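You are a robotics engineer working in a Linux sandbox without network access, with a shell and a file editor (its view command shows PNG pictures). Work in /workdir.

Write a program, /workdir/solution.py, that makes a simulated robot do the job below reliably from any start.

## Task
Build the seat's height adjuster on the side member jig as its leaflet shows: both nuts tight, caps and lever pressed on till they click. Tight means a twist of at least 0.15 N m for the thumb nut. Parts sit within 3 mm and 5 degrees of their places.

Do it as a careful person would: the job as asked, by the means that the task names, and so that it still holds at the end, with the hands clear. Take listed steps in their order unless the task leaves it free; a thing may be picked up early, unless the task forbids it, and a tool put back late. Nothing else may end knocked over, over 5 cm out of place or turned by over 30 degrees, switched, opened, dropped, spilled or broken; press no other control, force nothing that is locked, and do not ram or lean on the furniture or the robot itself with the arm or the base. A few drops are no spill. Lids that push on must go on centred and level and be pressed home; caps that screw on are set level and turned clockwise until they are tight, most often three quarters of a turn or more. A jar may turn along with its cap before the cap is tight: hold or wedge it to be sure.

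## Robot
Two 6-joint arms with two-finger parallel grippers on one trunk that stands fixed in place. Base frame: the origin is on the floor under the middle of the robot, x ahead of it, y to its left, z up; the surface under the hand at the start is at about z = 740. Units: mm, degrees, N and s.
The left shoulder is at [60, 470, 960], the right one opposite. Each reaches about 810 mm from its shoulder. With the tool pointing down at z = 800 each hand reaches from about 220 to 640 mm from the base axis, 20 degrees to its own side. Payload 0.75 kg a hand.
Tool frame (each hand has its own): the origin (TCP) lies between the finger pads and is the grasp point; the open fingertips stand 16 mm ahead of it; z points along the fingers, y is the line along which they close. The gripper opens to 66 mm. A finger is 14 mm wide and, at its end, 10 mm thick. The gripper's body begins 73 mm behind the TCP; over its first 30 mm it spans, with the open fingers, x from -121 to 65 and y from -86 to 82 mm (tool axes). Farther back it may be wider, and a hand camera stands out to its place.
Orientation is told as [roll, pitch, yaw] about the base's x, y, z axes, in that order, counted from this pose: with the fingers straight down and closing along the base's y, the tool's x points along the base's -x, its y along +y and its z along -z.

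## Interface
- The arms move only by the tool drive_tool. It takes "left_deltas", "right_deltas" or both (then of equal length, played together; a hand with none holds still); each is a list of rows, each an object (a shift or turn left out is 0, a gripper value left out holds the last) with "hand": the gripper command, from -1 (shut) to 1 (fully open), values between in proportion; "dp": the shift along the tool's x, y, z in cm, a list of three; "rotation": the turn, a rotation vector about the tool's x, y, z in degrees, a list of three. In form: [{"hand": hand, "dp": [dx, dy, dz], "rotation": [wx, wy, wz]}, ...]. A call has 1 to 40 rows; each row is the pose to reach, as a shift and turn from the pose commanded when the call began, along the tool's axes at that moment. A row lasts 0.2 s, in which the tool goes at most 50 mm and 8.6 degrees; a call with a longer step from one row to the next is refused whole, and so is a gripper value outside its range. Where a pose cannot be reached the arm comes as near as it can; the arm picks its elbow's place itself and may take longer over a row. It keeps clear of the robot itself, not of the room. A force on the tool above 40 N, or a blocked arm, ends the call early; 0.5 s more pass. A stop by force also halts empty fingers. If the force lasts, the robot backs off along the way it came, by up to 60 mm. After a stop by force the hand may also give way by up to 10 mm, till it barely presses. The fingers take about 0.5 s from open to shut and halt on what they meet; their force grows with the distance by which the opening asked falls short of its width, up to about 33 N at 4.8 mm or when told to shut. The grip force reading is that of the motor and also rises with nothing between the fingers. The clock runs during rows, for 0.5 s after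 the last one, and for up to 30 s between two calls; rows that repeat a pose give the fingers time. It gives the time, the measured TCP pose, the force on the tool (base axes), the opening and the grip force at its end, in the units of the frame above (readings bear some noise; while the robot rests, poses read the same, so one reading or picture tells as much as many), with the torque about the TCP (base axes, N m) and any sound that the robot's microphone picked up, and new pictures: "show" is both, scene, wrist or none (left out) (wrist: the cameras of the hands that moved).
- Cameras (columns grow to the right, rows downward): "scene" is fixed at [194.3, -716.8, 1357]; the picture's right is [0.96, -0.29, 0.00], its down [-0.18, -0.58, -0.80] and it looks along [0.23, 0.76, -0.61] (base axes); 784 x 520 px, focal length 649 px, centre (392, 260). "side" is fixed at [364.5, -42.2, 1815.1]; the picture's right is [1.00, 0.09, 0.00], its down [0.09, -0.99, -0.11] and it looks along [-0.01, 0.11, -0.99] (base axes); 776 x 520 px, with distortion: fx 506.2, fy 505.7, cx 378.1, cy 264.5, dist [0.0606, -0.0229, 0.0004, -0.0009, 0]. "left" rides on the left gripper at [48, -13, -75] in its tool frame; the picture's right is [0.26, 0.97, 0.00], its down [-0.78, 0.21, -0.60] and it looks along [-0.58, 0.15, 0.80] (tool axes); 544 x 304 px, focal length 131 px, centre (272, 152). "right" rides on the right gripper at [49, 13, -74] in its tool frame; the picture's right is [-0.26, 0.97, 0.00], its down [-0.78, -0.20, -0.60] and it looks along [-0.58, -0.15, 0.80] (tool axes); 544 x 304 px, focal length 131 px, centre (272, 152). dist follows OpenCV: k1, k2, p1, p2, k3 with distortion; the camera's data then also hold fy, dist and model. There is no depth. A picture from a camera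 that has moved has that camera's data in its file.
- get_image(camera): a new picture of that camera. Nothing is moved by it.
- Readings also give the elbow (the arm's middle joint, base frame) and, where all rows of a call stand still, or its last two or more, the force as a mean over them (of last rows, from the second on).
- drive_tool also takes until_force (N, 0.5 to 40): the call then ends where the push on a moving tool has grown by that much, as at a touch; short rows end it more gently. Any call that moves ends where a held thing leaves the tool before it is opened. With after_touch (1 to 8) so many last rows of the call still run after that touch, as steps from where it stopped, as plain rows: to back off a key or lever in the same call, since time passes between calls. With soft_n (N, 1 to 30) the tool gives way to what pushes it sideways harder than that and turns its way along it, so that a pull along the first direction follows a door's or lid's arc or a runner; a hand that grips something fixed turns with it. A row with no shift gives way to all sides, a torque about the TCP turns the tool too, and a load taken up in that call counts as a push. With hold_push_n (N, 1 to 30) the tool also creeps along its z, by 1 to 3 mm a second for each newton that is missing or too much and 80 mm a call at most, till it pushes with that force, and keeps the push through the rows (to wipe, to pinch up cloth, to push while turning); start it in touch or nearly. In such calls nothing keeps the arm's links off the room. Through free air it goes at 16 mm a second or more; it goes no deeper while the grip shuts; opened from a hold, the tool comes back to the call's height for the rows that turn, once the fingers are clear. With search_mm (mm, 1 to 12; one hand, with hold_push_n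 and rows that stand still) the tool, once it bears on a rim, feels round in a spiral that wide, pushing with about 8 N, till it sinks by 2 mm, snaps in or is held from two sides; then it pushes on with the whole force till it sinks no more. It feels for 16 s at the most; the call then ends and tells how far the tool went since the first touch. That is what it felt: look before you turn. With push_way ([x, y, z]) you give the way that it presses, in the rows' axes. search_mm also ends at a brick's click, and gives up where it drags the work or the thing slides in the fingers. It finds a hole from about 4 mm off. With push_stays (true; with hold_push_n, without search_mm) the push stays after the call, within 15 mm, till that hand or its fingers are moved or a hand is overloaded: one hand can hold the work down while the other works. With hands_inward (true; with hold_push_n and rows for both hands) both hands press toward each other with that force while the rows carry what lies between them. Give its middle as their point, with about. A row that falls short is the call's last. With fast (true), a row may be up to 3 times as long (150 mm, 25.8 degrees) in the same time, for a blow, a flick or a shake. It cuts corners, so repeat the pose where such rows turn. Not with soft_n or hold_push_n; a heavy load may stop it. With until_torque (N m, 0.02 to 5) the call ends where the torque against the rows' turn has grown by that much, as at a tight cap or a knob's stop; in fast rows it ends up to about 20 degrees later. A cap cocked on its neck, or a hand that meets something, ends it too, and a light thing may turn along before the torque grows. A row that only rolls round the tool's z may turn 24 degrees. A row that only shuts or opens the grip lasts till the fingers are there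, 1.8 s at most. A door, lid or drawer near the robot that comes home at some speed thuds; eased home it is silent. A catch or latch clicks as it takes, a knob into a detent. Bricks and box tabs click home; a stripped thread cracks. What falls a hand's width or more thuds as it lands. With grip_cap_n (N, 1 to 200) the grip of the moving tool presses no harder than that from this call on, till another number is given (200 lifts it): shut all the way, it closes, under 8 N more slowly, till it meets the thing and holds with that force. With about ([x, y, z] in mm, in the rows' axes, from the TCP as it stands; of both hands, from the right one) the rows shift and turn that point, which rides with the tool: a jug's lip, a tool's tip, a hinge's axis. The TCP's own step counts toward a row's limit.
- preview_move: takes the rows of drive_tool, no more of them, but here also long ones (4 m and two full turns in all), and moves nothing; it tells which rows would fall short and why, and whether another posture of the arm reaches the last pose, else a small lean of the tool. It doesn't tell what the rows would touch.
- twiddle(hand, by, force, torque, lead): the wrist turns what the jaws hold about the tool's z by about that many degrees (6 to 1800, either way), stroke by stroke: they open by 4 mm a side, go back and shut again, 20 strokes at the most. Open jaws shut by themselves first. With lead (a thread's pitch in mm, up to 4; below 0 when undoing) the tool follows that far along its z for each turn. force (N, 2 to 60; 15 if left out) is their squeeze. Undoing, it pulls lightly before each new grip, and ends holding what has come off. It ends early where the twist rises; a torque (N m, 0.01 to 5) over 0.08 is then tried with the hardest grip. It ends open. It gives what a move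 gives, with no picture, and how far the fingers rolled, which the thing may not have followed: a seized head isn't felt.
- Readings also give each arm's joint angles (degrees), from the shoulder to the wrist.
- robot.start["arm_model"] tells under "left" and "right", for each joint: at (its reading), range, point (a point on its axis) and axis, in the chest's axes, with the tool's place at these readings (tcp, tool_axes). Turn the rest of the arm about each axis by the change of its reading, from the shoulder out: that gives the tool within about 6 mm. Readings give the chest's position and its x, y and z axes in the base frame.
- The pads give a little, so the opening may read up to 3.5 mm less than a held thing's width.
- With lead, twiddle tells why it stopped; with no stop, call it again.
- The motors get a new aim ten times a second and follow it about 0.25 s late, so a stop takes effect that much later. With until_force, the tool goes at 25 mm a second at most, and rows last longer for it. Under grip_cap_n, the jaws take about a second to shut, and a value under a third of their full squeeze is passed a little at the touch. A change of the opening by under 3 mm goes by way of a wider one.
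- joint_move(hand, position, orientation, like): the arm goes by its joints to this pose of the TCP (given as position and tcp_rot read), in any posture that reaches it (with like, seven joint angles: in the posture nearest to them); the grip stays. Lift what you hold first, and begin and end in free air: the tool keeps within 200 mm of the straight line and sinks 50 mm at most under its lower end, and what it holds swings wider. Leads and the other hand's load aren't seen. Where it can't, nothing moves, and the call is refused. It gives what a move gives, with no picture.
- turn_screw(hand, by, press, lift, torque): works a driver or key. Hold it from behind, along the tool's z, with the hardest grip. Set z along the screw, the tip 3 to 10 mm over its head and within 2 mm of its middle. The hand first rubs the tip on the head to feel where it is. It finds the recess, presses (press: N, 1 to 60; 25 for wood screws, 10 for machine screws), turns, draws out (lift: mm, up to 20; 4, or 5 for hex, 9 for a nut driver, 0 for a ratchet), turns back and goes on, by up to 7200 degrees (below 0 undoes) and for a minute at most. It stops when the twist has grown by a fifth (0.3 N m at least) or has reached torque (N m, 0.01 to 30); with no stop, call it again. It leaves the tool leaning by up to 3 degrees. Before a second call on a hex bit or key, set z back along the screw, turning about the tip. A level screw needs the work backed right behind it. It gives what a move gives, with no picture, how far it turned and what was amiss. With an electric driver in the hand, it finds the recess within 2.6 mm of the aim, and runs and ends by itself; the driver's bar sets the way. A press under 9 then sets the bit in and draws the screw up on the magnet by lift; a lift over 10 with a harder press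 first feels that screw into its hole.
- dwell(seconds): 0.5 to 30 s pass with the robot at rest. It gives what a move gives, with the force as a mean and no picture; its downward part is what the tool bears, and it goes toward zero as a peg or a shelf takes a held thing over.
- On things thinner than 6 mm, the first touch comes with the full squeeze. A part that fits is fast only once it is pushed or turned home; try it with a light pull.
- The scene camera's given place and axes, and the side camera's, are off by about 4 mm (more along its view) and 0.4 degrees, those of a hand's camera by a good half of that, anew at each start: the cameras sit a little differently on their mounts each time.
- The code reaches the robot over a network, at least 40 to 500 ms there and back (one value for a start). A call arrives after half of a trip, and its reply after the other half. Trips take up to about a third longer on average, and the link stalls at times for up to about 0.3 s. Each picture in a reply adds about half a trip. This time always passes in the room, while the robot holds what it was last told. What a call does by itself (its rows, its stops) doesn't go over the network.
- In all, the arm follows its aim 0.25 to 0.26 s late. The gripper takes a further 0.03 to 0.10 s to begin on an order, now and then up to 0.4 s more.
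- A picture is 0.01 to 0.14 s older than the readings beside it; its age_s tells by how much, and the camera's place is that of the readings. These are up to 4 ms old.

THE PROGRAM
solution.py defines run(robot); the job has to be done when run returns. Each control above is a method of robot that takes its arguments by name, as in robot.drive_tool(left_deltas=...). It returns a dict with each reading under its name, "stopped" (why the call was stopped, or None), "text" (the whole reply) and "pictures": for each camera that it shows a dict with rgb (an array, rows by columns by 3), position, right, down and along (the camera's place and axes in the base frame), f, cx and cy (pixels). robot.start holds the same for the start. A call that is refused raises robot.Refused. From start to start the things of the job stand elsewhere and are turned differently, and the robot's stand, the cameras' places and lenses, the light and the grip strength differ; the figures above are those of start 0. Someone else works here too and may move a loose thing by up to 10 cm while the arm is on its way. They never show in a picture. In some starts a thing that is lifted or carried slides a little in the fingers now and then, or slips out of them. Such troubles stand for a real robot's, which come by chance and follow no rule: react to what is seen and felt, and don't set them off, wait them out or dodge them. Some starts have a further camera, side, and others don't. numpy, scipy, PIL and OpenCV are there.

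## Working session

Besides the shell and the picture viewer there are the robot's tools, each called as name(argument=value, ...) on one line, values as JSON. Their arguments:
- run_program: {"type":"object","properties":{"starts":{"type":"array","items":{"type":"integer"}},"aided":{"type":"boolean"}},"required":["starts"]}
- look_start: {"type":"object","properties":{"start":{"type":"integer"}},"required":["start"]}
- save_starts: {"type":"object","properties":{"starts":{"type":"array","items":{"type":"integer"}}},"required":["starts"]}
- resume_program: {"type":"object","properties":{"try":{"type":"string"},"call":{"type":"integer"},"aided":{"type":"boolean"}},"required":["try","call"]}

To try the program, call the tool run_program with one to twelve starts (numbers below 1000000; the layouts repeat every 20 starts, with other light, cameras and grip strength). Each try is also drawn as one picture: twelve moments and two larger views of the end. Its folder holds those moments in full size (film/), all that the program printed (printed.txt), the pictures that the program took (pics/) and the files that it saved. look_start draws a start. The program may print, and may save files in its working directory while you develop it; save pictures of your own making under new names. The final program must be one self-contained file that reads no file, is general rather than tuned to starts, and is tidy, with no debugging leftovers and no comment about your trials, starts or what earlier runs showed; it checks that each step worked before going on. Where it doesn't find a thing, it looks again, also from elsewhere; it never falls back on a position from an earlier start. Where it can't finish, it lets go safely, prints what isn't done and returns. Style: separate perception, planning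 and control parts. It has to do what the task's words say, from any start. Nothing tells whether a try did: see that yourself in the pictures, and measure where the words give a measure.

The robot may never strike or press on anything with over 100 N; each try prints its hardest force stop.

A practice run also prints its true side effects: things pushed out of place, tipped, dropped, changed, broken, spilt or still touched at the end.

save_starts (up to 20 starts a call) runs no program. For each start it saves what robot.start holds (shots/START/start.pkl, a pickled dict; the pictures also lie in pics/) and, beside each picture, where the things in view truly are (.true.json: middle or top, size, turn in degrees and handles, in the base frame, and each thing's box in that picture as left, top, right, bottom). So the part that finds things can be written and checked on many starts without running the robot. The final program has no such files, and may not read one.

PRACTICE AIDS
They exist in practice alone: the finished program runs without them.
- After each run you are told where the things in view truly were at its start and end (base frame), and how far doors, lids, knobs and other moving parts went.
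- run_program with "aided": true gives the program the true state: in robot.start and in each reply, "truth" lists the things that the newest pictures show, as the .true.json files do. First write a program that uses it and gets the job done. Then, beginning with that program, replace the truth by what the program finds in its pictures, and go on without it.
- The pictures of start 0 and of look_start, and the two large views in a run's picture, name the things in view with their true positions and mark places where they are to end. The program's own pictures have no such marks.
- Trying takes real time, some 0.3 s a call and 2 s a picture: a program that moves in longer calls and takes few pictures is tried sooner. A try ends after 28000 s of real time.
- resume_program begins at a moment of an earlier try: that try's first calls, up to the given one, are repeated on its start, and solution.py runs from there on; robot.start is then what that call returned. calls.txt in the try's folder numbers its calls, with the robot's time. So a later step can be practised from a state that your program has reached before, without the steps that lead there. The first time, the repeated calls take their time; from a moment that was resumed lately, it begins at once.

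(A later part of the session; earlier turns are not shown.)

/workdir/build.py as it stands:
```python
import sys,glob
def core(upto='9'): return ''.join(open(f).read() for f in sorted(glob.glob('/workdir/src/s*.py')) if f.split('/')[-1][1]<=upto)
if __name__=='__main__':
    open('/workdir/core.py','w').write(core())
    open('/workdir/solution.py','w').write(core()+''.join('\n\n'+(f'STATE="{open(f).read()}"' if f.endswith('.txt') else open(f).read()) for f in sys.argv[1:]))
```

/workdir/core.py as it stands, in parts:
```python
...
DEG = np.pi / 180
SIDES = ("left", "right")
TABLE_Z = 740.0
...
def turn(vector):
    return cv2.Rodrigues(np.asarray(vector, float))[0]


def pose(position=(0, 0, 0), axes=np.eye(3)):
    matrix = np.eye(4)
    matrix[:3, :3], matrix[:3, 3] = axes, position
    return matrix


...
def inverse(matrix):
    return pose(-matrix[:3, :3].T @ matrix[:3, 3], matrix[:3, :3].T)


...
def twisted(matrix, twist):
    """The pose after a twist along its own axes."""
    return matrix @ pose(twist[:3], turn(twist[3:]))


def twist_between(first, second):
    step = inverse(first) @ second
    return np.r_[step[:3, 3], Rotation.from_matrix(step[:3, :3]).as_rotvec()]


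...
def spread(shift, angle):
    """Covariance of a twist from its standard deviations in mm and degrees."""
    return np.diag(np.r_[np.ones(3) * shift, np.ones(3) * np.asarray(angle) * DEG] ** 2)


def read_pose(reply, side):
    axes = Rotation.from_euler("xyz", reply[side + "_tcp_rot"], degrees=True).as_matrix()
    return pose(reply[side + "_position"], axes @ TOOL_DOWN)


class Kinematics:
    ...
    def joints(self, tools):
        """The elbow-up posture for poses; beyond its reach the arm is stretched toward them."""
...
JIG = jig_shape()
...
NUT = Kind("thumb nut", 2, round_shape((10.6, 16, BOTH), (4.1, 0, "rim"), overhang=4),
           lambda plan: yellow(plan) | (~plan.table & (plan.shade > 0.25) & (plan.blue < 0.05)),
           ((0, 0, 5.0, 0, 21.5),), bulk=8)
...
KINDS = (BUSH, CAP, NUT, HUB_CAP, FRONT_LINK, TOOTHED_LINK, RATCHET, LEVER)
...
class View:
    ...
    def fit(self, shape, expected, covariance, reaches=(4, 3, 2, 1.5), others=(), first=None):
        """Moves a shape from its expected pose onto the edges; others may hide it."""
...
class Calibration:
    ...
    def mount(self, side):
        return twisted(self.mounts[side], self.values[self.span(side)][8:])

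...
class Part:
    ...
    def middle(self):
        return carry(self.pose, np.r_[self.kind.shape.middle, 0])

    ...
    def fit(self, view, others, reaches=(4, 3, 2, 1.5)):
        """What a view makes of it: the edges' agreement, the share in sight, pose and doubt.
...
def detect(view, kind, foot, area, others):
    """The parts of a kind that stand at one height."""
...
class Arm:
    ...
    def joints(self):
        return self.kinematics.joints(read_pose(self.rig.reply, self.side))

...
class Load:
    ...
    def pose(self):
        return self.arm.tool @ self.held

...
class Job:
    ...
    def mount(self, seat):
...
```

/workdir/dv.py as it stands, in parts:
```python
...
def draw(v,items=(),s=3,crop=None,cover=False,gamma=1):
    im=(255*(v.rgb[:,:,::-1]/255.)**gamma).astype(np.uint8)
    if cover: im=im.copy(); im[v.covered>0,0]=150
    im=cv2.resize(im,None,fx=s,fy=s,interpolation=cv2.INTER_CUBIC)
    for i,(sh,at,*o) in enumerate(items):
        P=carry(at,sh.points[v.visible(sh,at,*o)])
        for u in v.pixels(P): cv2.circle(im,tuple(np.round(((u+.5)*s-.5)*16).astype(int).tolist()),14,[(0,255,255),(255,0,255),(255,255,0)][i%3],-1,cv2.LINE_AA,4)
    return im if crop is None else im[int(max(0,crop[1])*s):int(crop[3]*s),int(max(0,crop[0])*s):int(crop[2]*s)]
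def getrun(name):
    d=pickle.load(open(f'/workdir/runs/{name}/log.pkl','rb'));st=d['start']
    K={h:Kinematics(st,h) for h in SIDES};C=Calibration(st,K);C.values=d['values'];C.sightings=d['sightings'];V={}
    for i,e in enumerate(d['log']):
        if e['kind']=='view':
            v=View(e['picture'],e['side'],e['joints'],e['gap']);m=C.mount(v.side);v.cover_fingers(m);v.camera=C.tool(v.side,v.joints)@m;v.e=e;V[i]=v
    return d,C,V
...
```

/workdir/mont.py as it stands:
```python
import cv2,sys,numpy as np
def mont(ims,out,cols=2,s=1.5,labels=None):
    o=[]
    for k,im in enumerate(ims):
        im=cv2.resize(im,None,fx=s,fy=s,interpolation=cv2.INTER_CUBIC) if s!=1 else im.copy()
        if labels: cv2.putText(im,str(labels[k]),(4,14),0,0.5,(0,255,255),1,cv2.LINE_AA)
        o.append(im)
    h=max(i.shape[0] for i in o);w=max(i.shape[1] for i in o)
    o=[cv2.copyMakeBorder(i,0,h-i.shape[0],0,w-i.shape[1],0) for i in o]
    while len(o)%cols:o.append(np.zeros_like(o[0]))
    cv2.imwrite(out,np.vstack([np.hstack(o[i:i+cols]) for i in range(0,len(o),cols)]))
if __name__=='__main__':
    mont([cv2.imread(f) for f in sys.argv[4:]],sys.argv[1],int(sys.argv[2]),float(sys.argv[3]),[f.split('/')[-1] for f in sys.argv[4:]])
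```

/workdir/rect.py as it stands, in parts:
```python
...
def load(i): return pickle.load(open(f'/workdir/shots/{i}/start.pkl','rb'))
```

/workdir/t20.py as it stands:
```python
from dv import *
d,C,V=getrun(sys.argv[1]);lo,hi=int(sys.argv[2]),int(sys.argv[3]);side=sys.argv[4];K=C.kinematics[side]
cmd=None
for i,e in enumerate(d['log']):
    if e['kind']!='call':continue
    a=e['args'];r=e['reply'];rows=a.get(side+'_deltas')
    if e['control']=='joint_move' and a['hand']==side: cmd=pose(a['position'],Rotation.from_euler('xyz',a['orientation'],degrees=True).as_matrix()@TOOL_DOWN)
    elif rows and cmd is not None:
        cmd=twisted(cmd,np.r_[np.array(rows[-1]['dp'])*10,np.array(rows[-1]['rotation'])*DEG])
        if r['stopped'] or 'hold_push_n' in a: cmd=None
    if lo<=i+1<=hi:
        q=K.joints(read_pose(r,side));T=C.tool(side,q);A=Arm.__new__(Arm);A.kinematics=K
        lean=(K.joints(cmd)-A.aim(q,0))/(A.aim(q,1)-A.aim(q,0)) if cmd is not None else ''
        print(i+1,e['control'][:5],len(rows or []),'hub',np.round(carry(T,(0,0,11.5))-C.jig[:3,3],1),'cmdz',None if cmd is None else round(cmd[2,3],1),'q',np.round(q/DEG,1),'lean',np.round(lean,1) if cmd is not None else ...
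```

View /workdir/v/a.png

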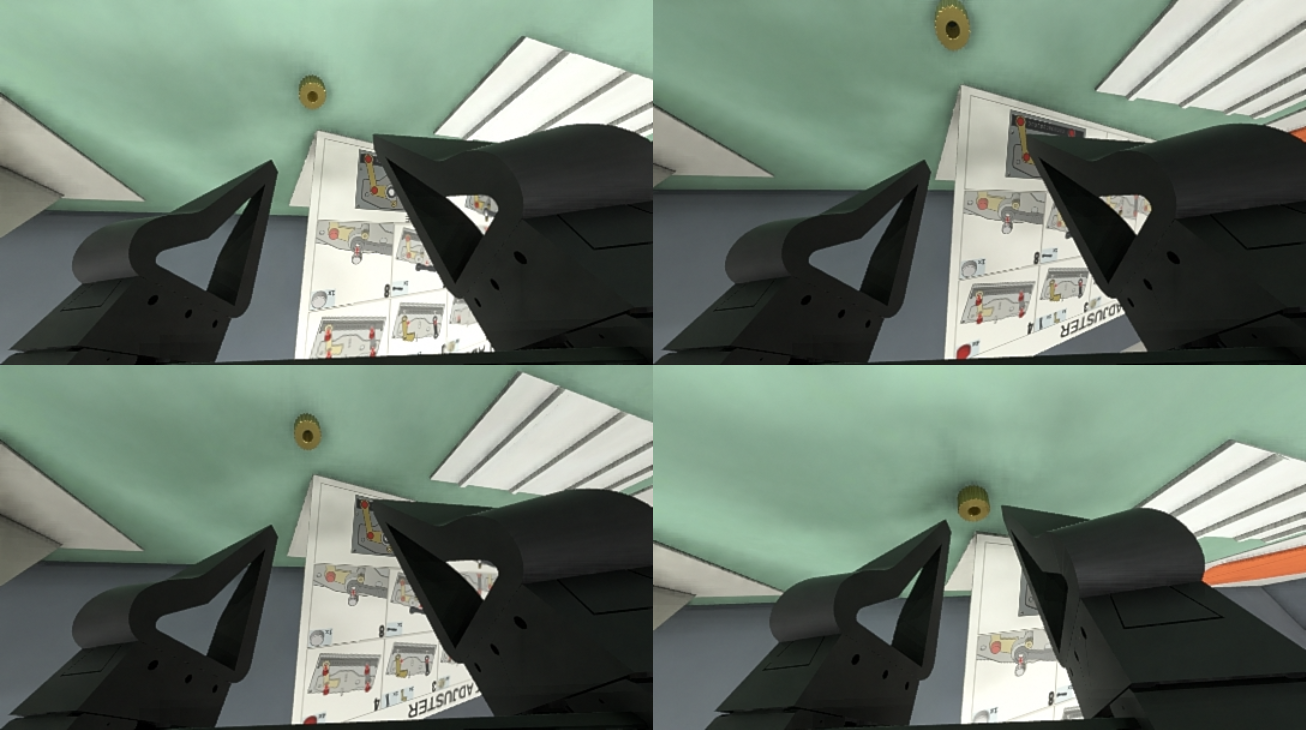

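```bash
cd /workdir && cat > t23.py <<'E'
from dv import *
import glob
# how far parts shift in the hand between the view after gripping and the next
for n in sorted(glob.glob(sys.argv[1])):
    d,C,V=getrun(n[5:]);last=None;closed={h:False for h in SIDES};cnt=0
    for i,e in enumerate(d['log']):
        if e['kind']=='call':
            for h in SIDES:
                hs=[r['hand'] for r in e['args'].get(h+'_deltas',[]) if 'hand' in r]
                if hs: closed[h]=hs[-1]==-1;last=None;k=0
            continue
        v=V[i]
        if not closed[v.side] or 'parts' not in e: continue
        kk,at=e['parts'][-1];kind=KINDS[kk];M=C.mount(v.side);k+=1
        if k>2: continue
        S=spread(1.5,(4,4,4 if kind.period else .01))
        if last is None: last=v.fit(kind.shape,at,spread(1,(.5,.5,.5)),(2,1.5,1.5));continue
        best=None;cnt+=1
        for a in (0,-8,8):
            for dx,dz in ((0,0),(3,0),(-3,0),(0,3),(0,-3)):
                h=pose((dx,0,14+dz),turn((0,a*DEG,0)))@pose((0,0,-14))@M@last.pose
                f=v.fit(kind.shape,last.pose,S*(1 if a or dx or dz else .2),(3,2,1.5,1.5),first=inverse(M)@h)
                if best is None or f.agreement>best.agreement+.04: best=f
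        m=twist_between(pose((0,0,14)),M@best.pose@inverse(M@last.pose)@pose((0,0,14)))
        if np.linalg.norm(m[:3])>1.5 or abs(m[4])>3.5*DEG or best.agreement<last.agreement-.15: print(n[5:],i,kind.name,'%.2f -> %.2f'%(last.agreement,best.agreement),m[:3],m[3:]/DEG,'gap',v.gap)
    print(n,cnt)
E
python3 t23.py 'runs/02[34]*'; python3 - <<'E'
import sys;sys.path.insert(0,'/workdir')
from dv import *
d,C,V=getrun('024_start318')
for i in V:
  if i<45 or 376<=i<=389:
    v=V[i];x,y,_=v.camera[:3,3]
    r=[(p.middle[:2].round(0),round(p.weight,2)) for p in detect(v,NUT,TABLE_Z,(max(215, x - 330), min(720, x + 330), y - 330, y + 330),[(JIG,C.jig)])]
    if r: print(i,r)
E
```

```text
023_start202 73 pivot bush 0.71 -> 0.69 [-0.08 -0.2   1.65] [1.52 5.58 0.17] gap 15.0
023_start202 146 retaining cap 0.75 -> 0.86 [ 0.14 -0.18  0.52] [-0.02 -3.93 -0.05] gap 22.7
023_start202 165 retaining cap 0.54 -> 0.68 [-0.57  0.48  0.92] [-0.6   5.33 -0.06] gap 23.1
023_start202 204 retaining cap 0.68 -> 0.70 [-0.52  0.08  1.8 ] [ 1.31 12.06  0.28] gap 23.1
runs/023_start202 13
023_start203 49 pivot bush 0.98 -> 0.77 [-0.89 -0.04 -1.35] [ 0.24  0.17 -0.01] gap 14.0
runs/023_start203 3
023_start205 209 retaining cap 0.80 -> 0.74 [ 0.22  0.31 -1.59] [-1.95  2.89 -0.47] gap 22.3
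023_start205 384 height lever 0.81 -> 0.62 [ 0.09  0.22 -0.42] [-0.82 -0.25 -0.07] gap 18.1
runs/023_start205 13
023_start214 115 toothed link 0.56 -> 0.57 [-0.22 -0.    2.  ] [-0.67 -0.98 -0.11] gap 21.9
runs/023_start214 19
runs/023_start215 3
023_start218 90 pivot bush 0.92 -> 0.85 [ 0.82 -0.42 -1.52] [-0.28 -0.05  0.  ] gap 14.1
runs/023_start218 3
runs/024_start300 15
024_start302 91 toothed link 0.96 -> 0.82 [ 0.63  0.37 -0.35] [ 6.48 13.7  -2.06] gap 35.1
024_start302 197 retaining cap 0.87 -> 0.77 [ 0.56  0.11 -1.66] [-1.46 -1.07 -0.16] gap 22.8
024_start302 224 ratchet unit 0.52 -> 0.75 [-0.04  0.33  1.49] [ 0.09 -0.96 -0.  ] gap 52.4
runs/024_start302 13
024_start303 207 retaining cap 0.76 -> 0.73 [-0.13 -0.32  0.73] [-1.21 -3.91  0.12] gap 23.0
024_start303 263 retaining cap 0.77 -> 0.78 [-0.3  -0.68  1.24] [-1.36 -4.05  0.11] gap 22.7
runs/024_start303 17
024_start314 49 pivot bush 0.86 -> 0.78 [ 0.18 -0.19  0.53] [ 1.58  4.42 -0.97] gap 13.5
024_start314 155 retaining cap 0.63 -> 0.69 [-0.57  0.24  0.95] [-1.85  9.36 -0.05] gap 22.5
runs/024_start314 14
024_start315 49 pivot bush 0.93 -> 0.78 [ 1.23 -0.7  -1.63] [-2.79 -4.96  0.32] gap 14.1
024_start315 98 toothed link 0.85 -> 0.68 [0.04 0.49 0.6 ] [0.69 0.12 0.09] gap 35.3
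024_start315 174 retaining cap 0.59 -> 0.71 [-0.12  0.07  0.45] [-3.25  4.03 -0.01] gap 22.3
024_start315 216 retaining cap 0.60 -> 0.59 [ 1.21 -0.25 -0.95] [-1.68 -2.52 -0.45] gap 22.4
runs/024_start315 11
024_start318 253 retaining cap 0.77 -> 0.90 [-0.73 -0.07  1.62] [-0.1   0.58  0.  ] gap 23.2
024_start318 394 thumb nut 0.89 -> 1.00 [ 0.93  0.35 -1.58] [ 0.05  0.25 -0.02] gap 20.0
024_start318 610 hub cap 0.80 -> 0.85 [-1.32 -0.9   0.75] [-0.89  7.59  0.32] gap 23.9
runs/024_start318 19
8 [(array([288.,  -2.]), np.float64(0.95))]
14 [(array([287.,  -2.]), np.float64(0.76))]
20 [(array([ 645., -161.]), np.float64(0.47))]
23 [(array([ 644., -160.]), np.float64(0.47))]
25 [(array([639.,  15.]), np.float64(0.2))]
27 [(array([287.,  -1.]), np.float64(0.97)), (array([639.,  15.]), np.float64(0.26))]
31 [(array([ 645., -160.]), np.float64(0.39))]
33 [(array([287.,  -1.]), np.float64(0.76))]
39 [(array([ 644., -161.]), np.float64(0.76))]
377 [(array([ 667., -151.]), np.float64(0.34))]
382 [(array([ 647., -160.]), np.float64(0.73))]
387 [(array([ 647., -160.]), np.float64(0.97))]
389 [(array([ 644., -161.]), np.float64(0.87))]
```

```bash
cd /workdir && python3 t20.py 024_start318 374 390 right; python3 t20.py 024_start314 209 218 right;  python3 t20.py 024_start300 197 207 right; python3 - <<'E'
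import pickle,numpy as np
d=pickle.load(open('/workdir/runs/024_start318/log.pkl','rb'))
for i in (375,376,380,381): e=d['log'][i];print(i,e['kind'],e.get('control'),len(e.get('args',{}).get('right_deltas',[])),e['reply']['t'],e['reply']['right_position'],e['reply']['right_wrist_force'])
E
grep -rn "get_image" *.py | head -3; ls runs/024_start318/pics | head; cat runs/024_start318/calls.txt | sed -n 374,380p | cut -c1-250
```

```text
374 drive 0 hub [ -64.2 -487.9  205.3] cmdz 962.2 q [ -1.8   1.7 109.6   1.2  65.2  -1.9] lean [-0.4 -0.1  0.9  1.5 -1.6 -1.2] gap 60.8
376 drive 0 hub [ -64.2 -487.9  205.3] cmdz 962.2 q [ -1.8   1.7 109.6   1.2  65.2  -1.9] lean [-0.4 -0.1  0.9  1.5 -1.6 -1.2] gap 60.8
377 drive 18 hub [ 245.6 -158.3   95.5] cmdz 862.7 q [27.9 76.  15.   2.3 63.  -2.7] lean [ 1.1  0.5  1.3  1.5 -3.4 -0.6] gap 65.8
379 drive 1 hub [ 246.4 -157.7   97.2] cmdz 862.7 q [27.9 76.3 14.2  2.2 63.3 -2.6] lean [ 1.   0.3  3.3  1.6 -5.4 -0.8] gap 65.8
380 drive 7 hub [ 244.5 -158.4   95.5] cmdz 861.1 q [27.9 75.8 15.3  2.4 63.1 -2.7] lean [ 1.1  0.6  1.2  0.1 -3.8 -0.6] gap 65.8
381 drive 1 hub [ 244.6 -158.3   95.4] cmdz 861.1 q [27.9 75.9 15.2  2.4 63.1 -2.7] lean [ 1.   0.5  1.6  0.2 -4.3 -0.6] gap 65.8
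382 drive 5 hub [ 264.6 -151.7   91.5] cmdz 859.0 q [27.5 77.1 15.3  2.9 55.9 -3.3] lean [ 0.   0.4  2.2  0.4 -4.4  0.4] gap 65.8
384 drive 1 hub [ 264.6 -152.    90.9] cmdz 859.0 q [27.5 77.2 15.1  2.8 56.  -3.2] lean [ 0.1  0.3  2.6  0.9 -5.2 -0.2] gap 65.8
385 drive 6 hub [ 263.6 -152.3   97.2] cmdz 860.6 q [27.4 76.8 14.7  3.  57.1 -3.3] lean [ 0.4  0.5  3.2 -1.1 -5.6  0.6] gap 65.8
386 drive 1 hub [ 263.8 -152.1   98.2] cmdz 860.6 q [27.5 76.8 14.7  2.9 57.1 -3.2] lean [ 0.   0.5  3.2  0.2 -5.4 -0.1] gap 65.8
387 drive 4 hub [ 245.1 -158.8   96.8] cmdz 890.1 q [27.9 75.  16.7  2.2 62.  -2.5] lean [ 1.1 -0.8 -1.2  0.1  2.6  0.4] gap 65.8
389 drive 6 hub [ 229.8 -168.    29.2] cmdz 788.6 q [27.7 72.2 35.5  2.8 45.8 -3.3] lean [-0.   1.3 -1.2 -0.2  1.6 -0.5] gap 36.0
209 drive 6 hub [ 206.8 -110.6   53.3] cmdz 806.8 q [ 31.6  70.4  36.8   7.6  43.8 -15.8] lean [-0.3  0.9  0.6  0.8 -0.4 -0.2] gap 66.1
211 drive 7 hub [ 204.6 -111.2   24.3] cmdz 779.6 q [ 31.7  73.   37.2   7.9  41.4 -16.3] lean [ 0.8  0.9  0.6  2.6 -5.  -1.7] gap 66.1
212 drive 6 hub [ 206.5 -108.    28.2] cmdz 784.9 q [ 31.9  73.1  36.6   7.9  41.2 -16.4] lean [ 0.4  0.9 -0.7  1.7 -1.9 -0.6] gap 66.1
213 drive 1 hub [ 207.6 -107.5   28.2] cmdz 784.9 q [ 31.8  73.4  35.9   7.9  41.6 -16.3] lean [ 0.5  0.7  1.1  2.  -4.1 -0.8] gap 53.3
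215 drive 30 hub [ 192.6 -116.9   40.3] cmdz None q [ 31.7  72.4  33.5   7.   51.4 -14.9] lean  gap 53.3
217 drive 18 hub [ 128.6 -189.6   31. ] cmdz None q [ 25.2  54.5  73.2  29.8  33.  -58.2] lean  gap 53.3
218 joint 0 hub [ 129.2 -191.5   30.9] cmdz 787.1 q [ 24.9  54.4  73.3  29.9  33.  -58.7] lean [-0.5  0.5  0.5  3.2 -0.4 -0.4] gap 53.3
198 drive 5 hub [ 155.2 -144.8   53.6] cmdz 810.6 q [40.1 61.2 49.9 -1.7 53.9 15.2] lean [ 1.2  1.1 -0.  -1.4  0.9  0.1] gap 65.7
200 drive 8 hub [ 154.3 -144.6   24.1] cmdz 780.4 q [40.1 63.8 50.9 -1.8 50.3 15.3] lean [ 0.7  1.3 -0.9 -1.9  2.1  1.5] gap 65.7
201 drive 5 hub [ 155.9 -144.9   23. ] cmdz 783.6 q [40.1 64.3 50.1 -2.  50.8 15.6] lean [-0.   0.9 -0.7  0.1 -0.6 -0.3] gap 65.7
202 drive 6 hub [ 157.2 -142.7   26.9] cmdz 784.0 q [40.1 64.3 49.4 -1.7 51.3 15.3] lean [ 0.   1.   0.8 -1.1 -2.9 -0.2] gap 65.7
203 drive 5 hub [ 154.5 -146.    21.6] cmdz 780.3 q [40.1 64.5 50.  -1.9 51.3 14.9] lean [-0.   0.8  1.3 -0.9 -4.2  2.2] gap 65.7
204 drive 6 hub [ 159.  -141.9   26.7] cmdz 784.2 q [40.1 64.6 48.8 -1.9 51.4 15.4] lean [ 0.3  0.7  2.2 -0.7 -3.1  0.5] gap 65.7
205 drive 5 hub [ 152.5 -145.4   22. ] cmdz 780.5 q [40.3 64.  51.  -2.1 50.5 15.8] lean [-0.6  1.  -0.5  0.8 -0.1 -1.9] gap 65.7
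206 drive 6 hub [ 157.6 -143.1   28.9] cmdz 784.3 q [40.  63.8 50.  -1.7 50.7 15.2] lean [-0.8  1.3 -0.6 -1.   0.7  0. ] gap 65.7
207 drive 1 hub [ 157.5 -143.3   28.6] cmdz 784.3 q [40.  63.8 50.1 -1.7 50.7 15.2] lean [-0.7  1.3 -0.8 -1.   1.2  0.1] gap 65.7
375 call drive_tool 0 668.1 [361.1, -475.9, 957.6] [0.2, -0.8, 0.2]
376 call drive_tool 18 672.4 [661.8, -143.9, 849.6] [-18.0, -9.6, -1.1]
380 call drive_tool 1 677.8 [660.9, -143.9, 849.5] [-8.4, -4.9, 2.0]
381 call drive_tool 5 680.2 [679.8, -138.3, 845.9] [5.8, 3.4, 2.1]
base.py:28:        rep=s.r.get_image(camera=c); d=dict(s.last); d.update(rep); d['tag']=tag; LOG.append(d)
core.py:1131:        picture = self.rig.robot.get_image(camera=self.side)["pictures"][self.side]
solution.py:1131:        picture = self.rig.robot.get_image(camera=self.side)["pictures"][self.side]
000_left.json
000_left.png
000_right.json
000_right.png
000_scene.json
000_scene.png
000_side.json
000_side.png
006_left.json
006_left.png
374 662.3 s drive_tool
375 662.5 s get_image
376 668.1 s drive_tool
377 672.4 s drive_tool
378 672.6 s get_image
379 674.9 s drive_tool
380 677.0 s drive_tool
```

```bash
cd /workdir && python3 - <<'E'
import pickle,glob
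for n in sorted(glob.glob('runs/00[1-5]*/log.pkl'))[:5]:
    d=pickle.load(open(n,'rb'));L=d['log'] if isinstance(d,dict) else d
    for e in L:
        if e.get('pictures') and 'text' in e and len(e['text'])<400: print(n,e['text'],[k for k in e],{k:(v if k!='rgb' else 0) for k,v in list(e['pictures'].values())[0].items()});break
E
cat runs/024_start318/pics/378_right.json; cat runs/024_start318/pics/388_right.json; python3 - <<'E'
import re,glob,numpy as np
A=[]
for n in glob.glob('/workdir/runs/024*/notes.txt'):
    for l in open(n):
        m=re.match(r'\d+\s+approach (\d) \[(.*)\] (.*)',l)
        if m: A.append((int(m[1]),*map(float,m[2].split()),float(m[3])))
A=np.array(A)
for k in range(7): a=A[A[:,0]==k];print(k,len(a),np.median(a[:,4]).round(2),a[:,1:4].mean(0).round(2),a[:,1:4].std(0).round(2))
E
```

```text
runs/003_start0/log.pkl taken ['stopped', 'text', 't', 'left_position', 'left_tcp_rot', 'left_wrist_force', 'left_ft_torque', 'left_finger_gap', 'left_gripper_force', 'left_joint angles', 'left_elbow', 'right_position', 'right_tcp_rot', 'right_wrist_force', 'right_ft_torque', 'right_finger_gap', 'right_gripper_force', 'right_joint angles', 'right_elbow', "right joints allow a turn about the tool's z of", 'chest position', 'chest axes', 'truth', 'pictures', 'taken', 'tag'] {'position': array([ 194.3, -716.8, 1357. ]), 'right': array([ 0.9566, -0.2913,  0.    ]), 'down': array([-0.1764, -0.5794, -0.7957]), 'along': array([ 0.2318,  0.7612, -0.6057]), 'f': 649.2, 'cx': 392.0, 'cy': 260.0, 'age_s': 0.093, 'rgb': 0}
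0 198 1.23 [0.67 0.05 1.4 ] [0.81 1.03 1.41]
1 131 1.34 [ 0.37 -0.04  1.05] [1.08 1.11 1.67]
2 92 1.23 [0.15 0.13 0.87] [1.27 0.92 1.77]
3 51 1.29 [0.28 0.09 0.69] [1.12 1.09 1.64]
4 30 1.25 [0.17 0.32 1.21] [1.03 1.14 1.68]
5 20 1.39 [-0.1   0.06  1.25] [1.17 1.04 1.99]
6 13 0.91 [ 0.44 -0.19  0.63] [1.03 0.9  1.97]cat: runs/024_start318/pics/378_right.json: No such file or directory
cat: runs/024_start318/pics/388_right.json: No such file or directory
```

```bash
cd /workdir && python3 - <<'E'
from dv import *
d,C,V=getrun('024_start314');K=C.kinematics['right']
for i in (212,214,216):
    e=d['log'][i];r=e['reply'];print(i,r['t'],r['right_position'],r['right_tcp_rot'],r['right_wrist_force'],r['right_ft_torque'],r['right_joint angles'])
rows=d['log'][214]['args']['right_deltas'];T=read_pose(d['log'][212]['reply'],'right')
for r in rows[:12]: P=twisted(T,np.r_[np.array(r['dp'])*10,np.array(r['rotation'])*DEG]);print(P[:3,3],K.joints(P)/DEG)
cv2.imwrite('v/a.png',np.hstack([draw(V[213],s=1),draw(V[215],s=1)]))
E
grep "ratchet unit r\|ratchet unit l" runs/02[34]*/notes.txt | cut -c1-120
```

```text
212 396.4 [622.9, -99.2, 774.8] [-0.7, -29.8, 43.8] [-13.3, -8.7, 2.6] [0.13, -0.14, -0.05] [31.8, 62.2, 0.0, 47.2, 7.9, 41.6, -16.4]
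214 398.5 [609.3, -108.3, 787.5] [0.9, -23.5, 43.2] [0.3, -0.5, -1.0] [0.0, 0.18, 0.02] [31.7, 61.1, 0.0, 44.9, 6.9, 51.4, -14.9]
216 403.6 [545.2, -182.2, 777.7] [0.0, -27.6, 60.9] [1.5, 0.9, 1.4] [-0.1, 0.33, 0.15] [25.2, 43.2, 0.0, 84.4, 29.7, 33.0, -58.2]
[626.81 -97.25 809.67] [ 31.83  70.28  35.71   7.41  43.44 -15.77]
[627.66 -96.87 821.44] [ 31.84  69.36  35.31   7.21  44.5  -15.55]
[629.19 -95.98 844.07] [ 31.84  67.77  34.2    6.9   46.63 -15.11]
[628.36 -96.64 877.8 ] [ 31.85  65.44  32.2    6.39  50.92 -14.33]
[627.87 -97.01 896.72] [ 31.85  64.47  30.44   6.12  53.62 -13.89]
[ 625.3  -101.23  891.38] [ 31.28  63.94  32.27   7.78  53.26 -17.14]
[ 623.31 -102.51  891.32] [ 30.91  63.42  33.28   9.34  53.13 -20.28]
[ 620.36 -104.36  890.94] [ 30.48  62.84  34.41  11.12  53.27 -23.94]
[ 616.5  -106.84  890.39] [ 29.96  62.18  35.68  13.18  53.65 -28.29]
[ 612.27 -109.85  890.08] [ 29.34  61.44  37.11  15.53  54.1  -33.41]
[ 607.07 -113.81  889.72] [ 28.61  60.63  38.67  18.09  54.9  -39.29]
[ 600.86 -118.91  889.3 ] [ 27.77  59.78  40.3   20.72  56.11 -45.8 ]
runs/023_start202/notes.txt:213 ratchet unit right cost 8.92 tilt 30.0 False
runs/023_start205/notes.txt:218 ratchet unit right cost 4.09 tilt 18.0 False
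runs/023_start214/notes.txt:267 ratchet unit right cost 15.26 tilt 30.0 True
runs/023_start214/notes.txt:281 ratchet unit right cost 3.55 tilt 15.0 False
runs/023_start214/notes.txt:304 ratchet unit right cost 3.47 tilt 15.0 False
runs/024_start300/notes.txt:194 ratchet unit right cost 4.52 tilt 15.0 False
runs/024_start300/notes.txt:209 ratchet unit right cost 4.51 tilt 15.0 False
runs/024_start302/notes.txt:212 ratchet unit right cost 8.97 tilt 30.0 False
runs/024_start303/notes.txt:291 ratchet unit right cost 2.58 tilt 12.0 False
runs/024_start314/notes.txt:205 ratchet unit right cost 16.32 tilt 30.0 True
runs/024_start314/notes.txt:223 ratchet unit right cost 5.66 tilt 15.0 False
runs/024_start315/notes.txt:226 ratchet unit right cost 5.68 tilt 24.0 False
runs/024_start318/notes.txt:283 ratchet unit right cost 3.52 tilt 15.0 False
```

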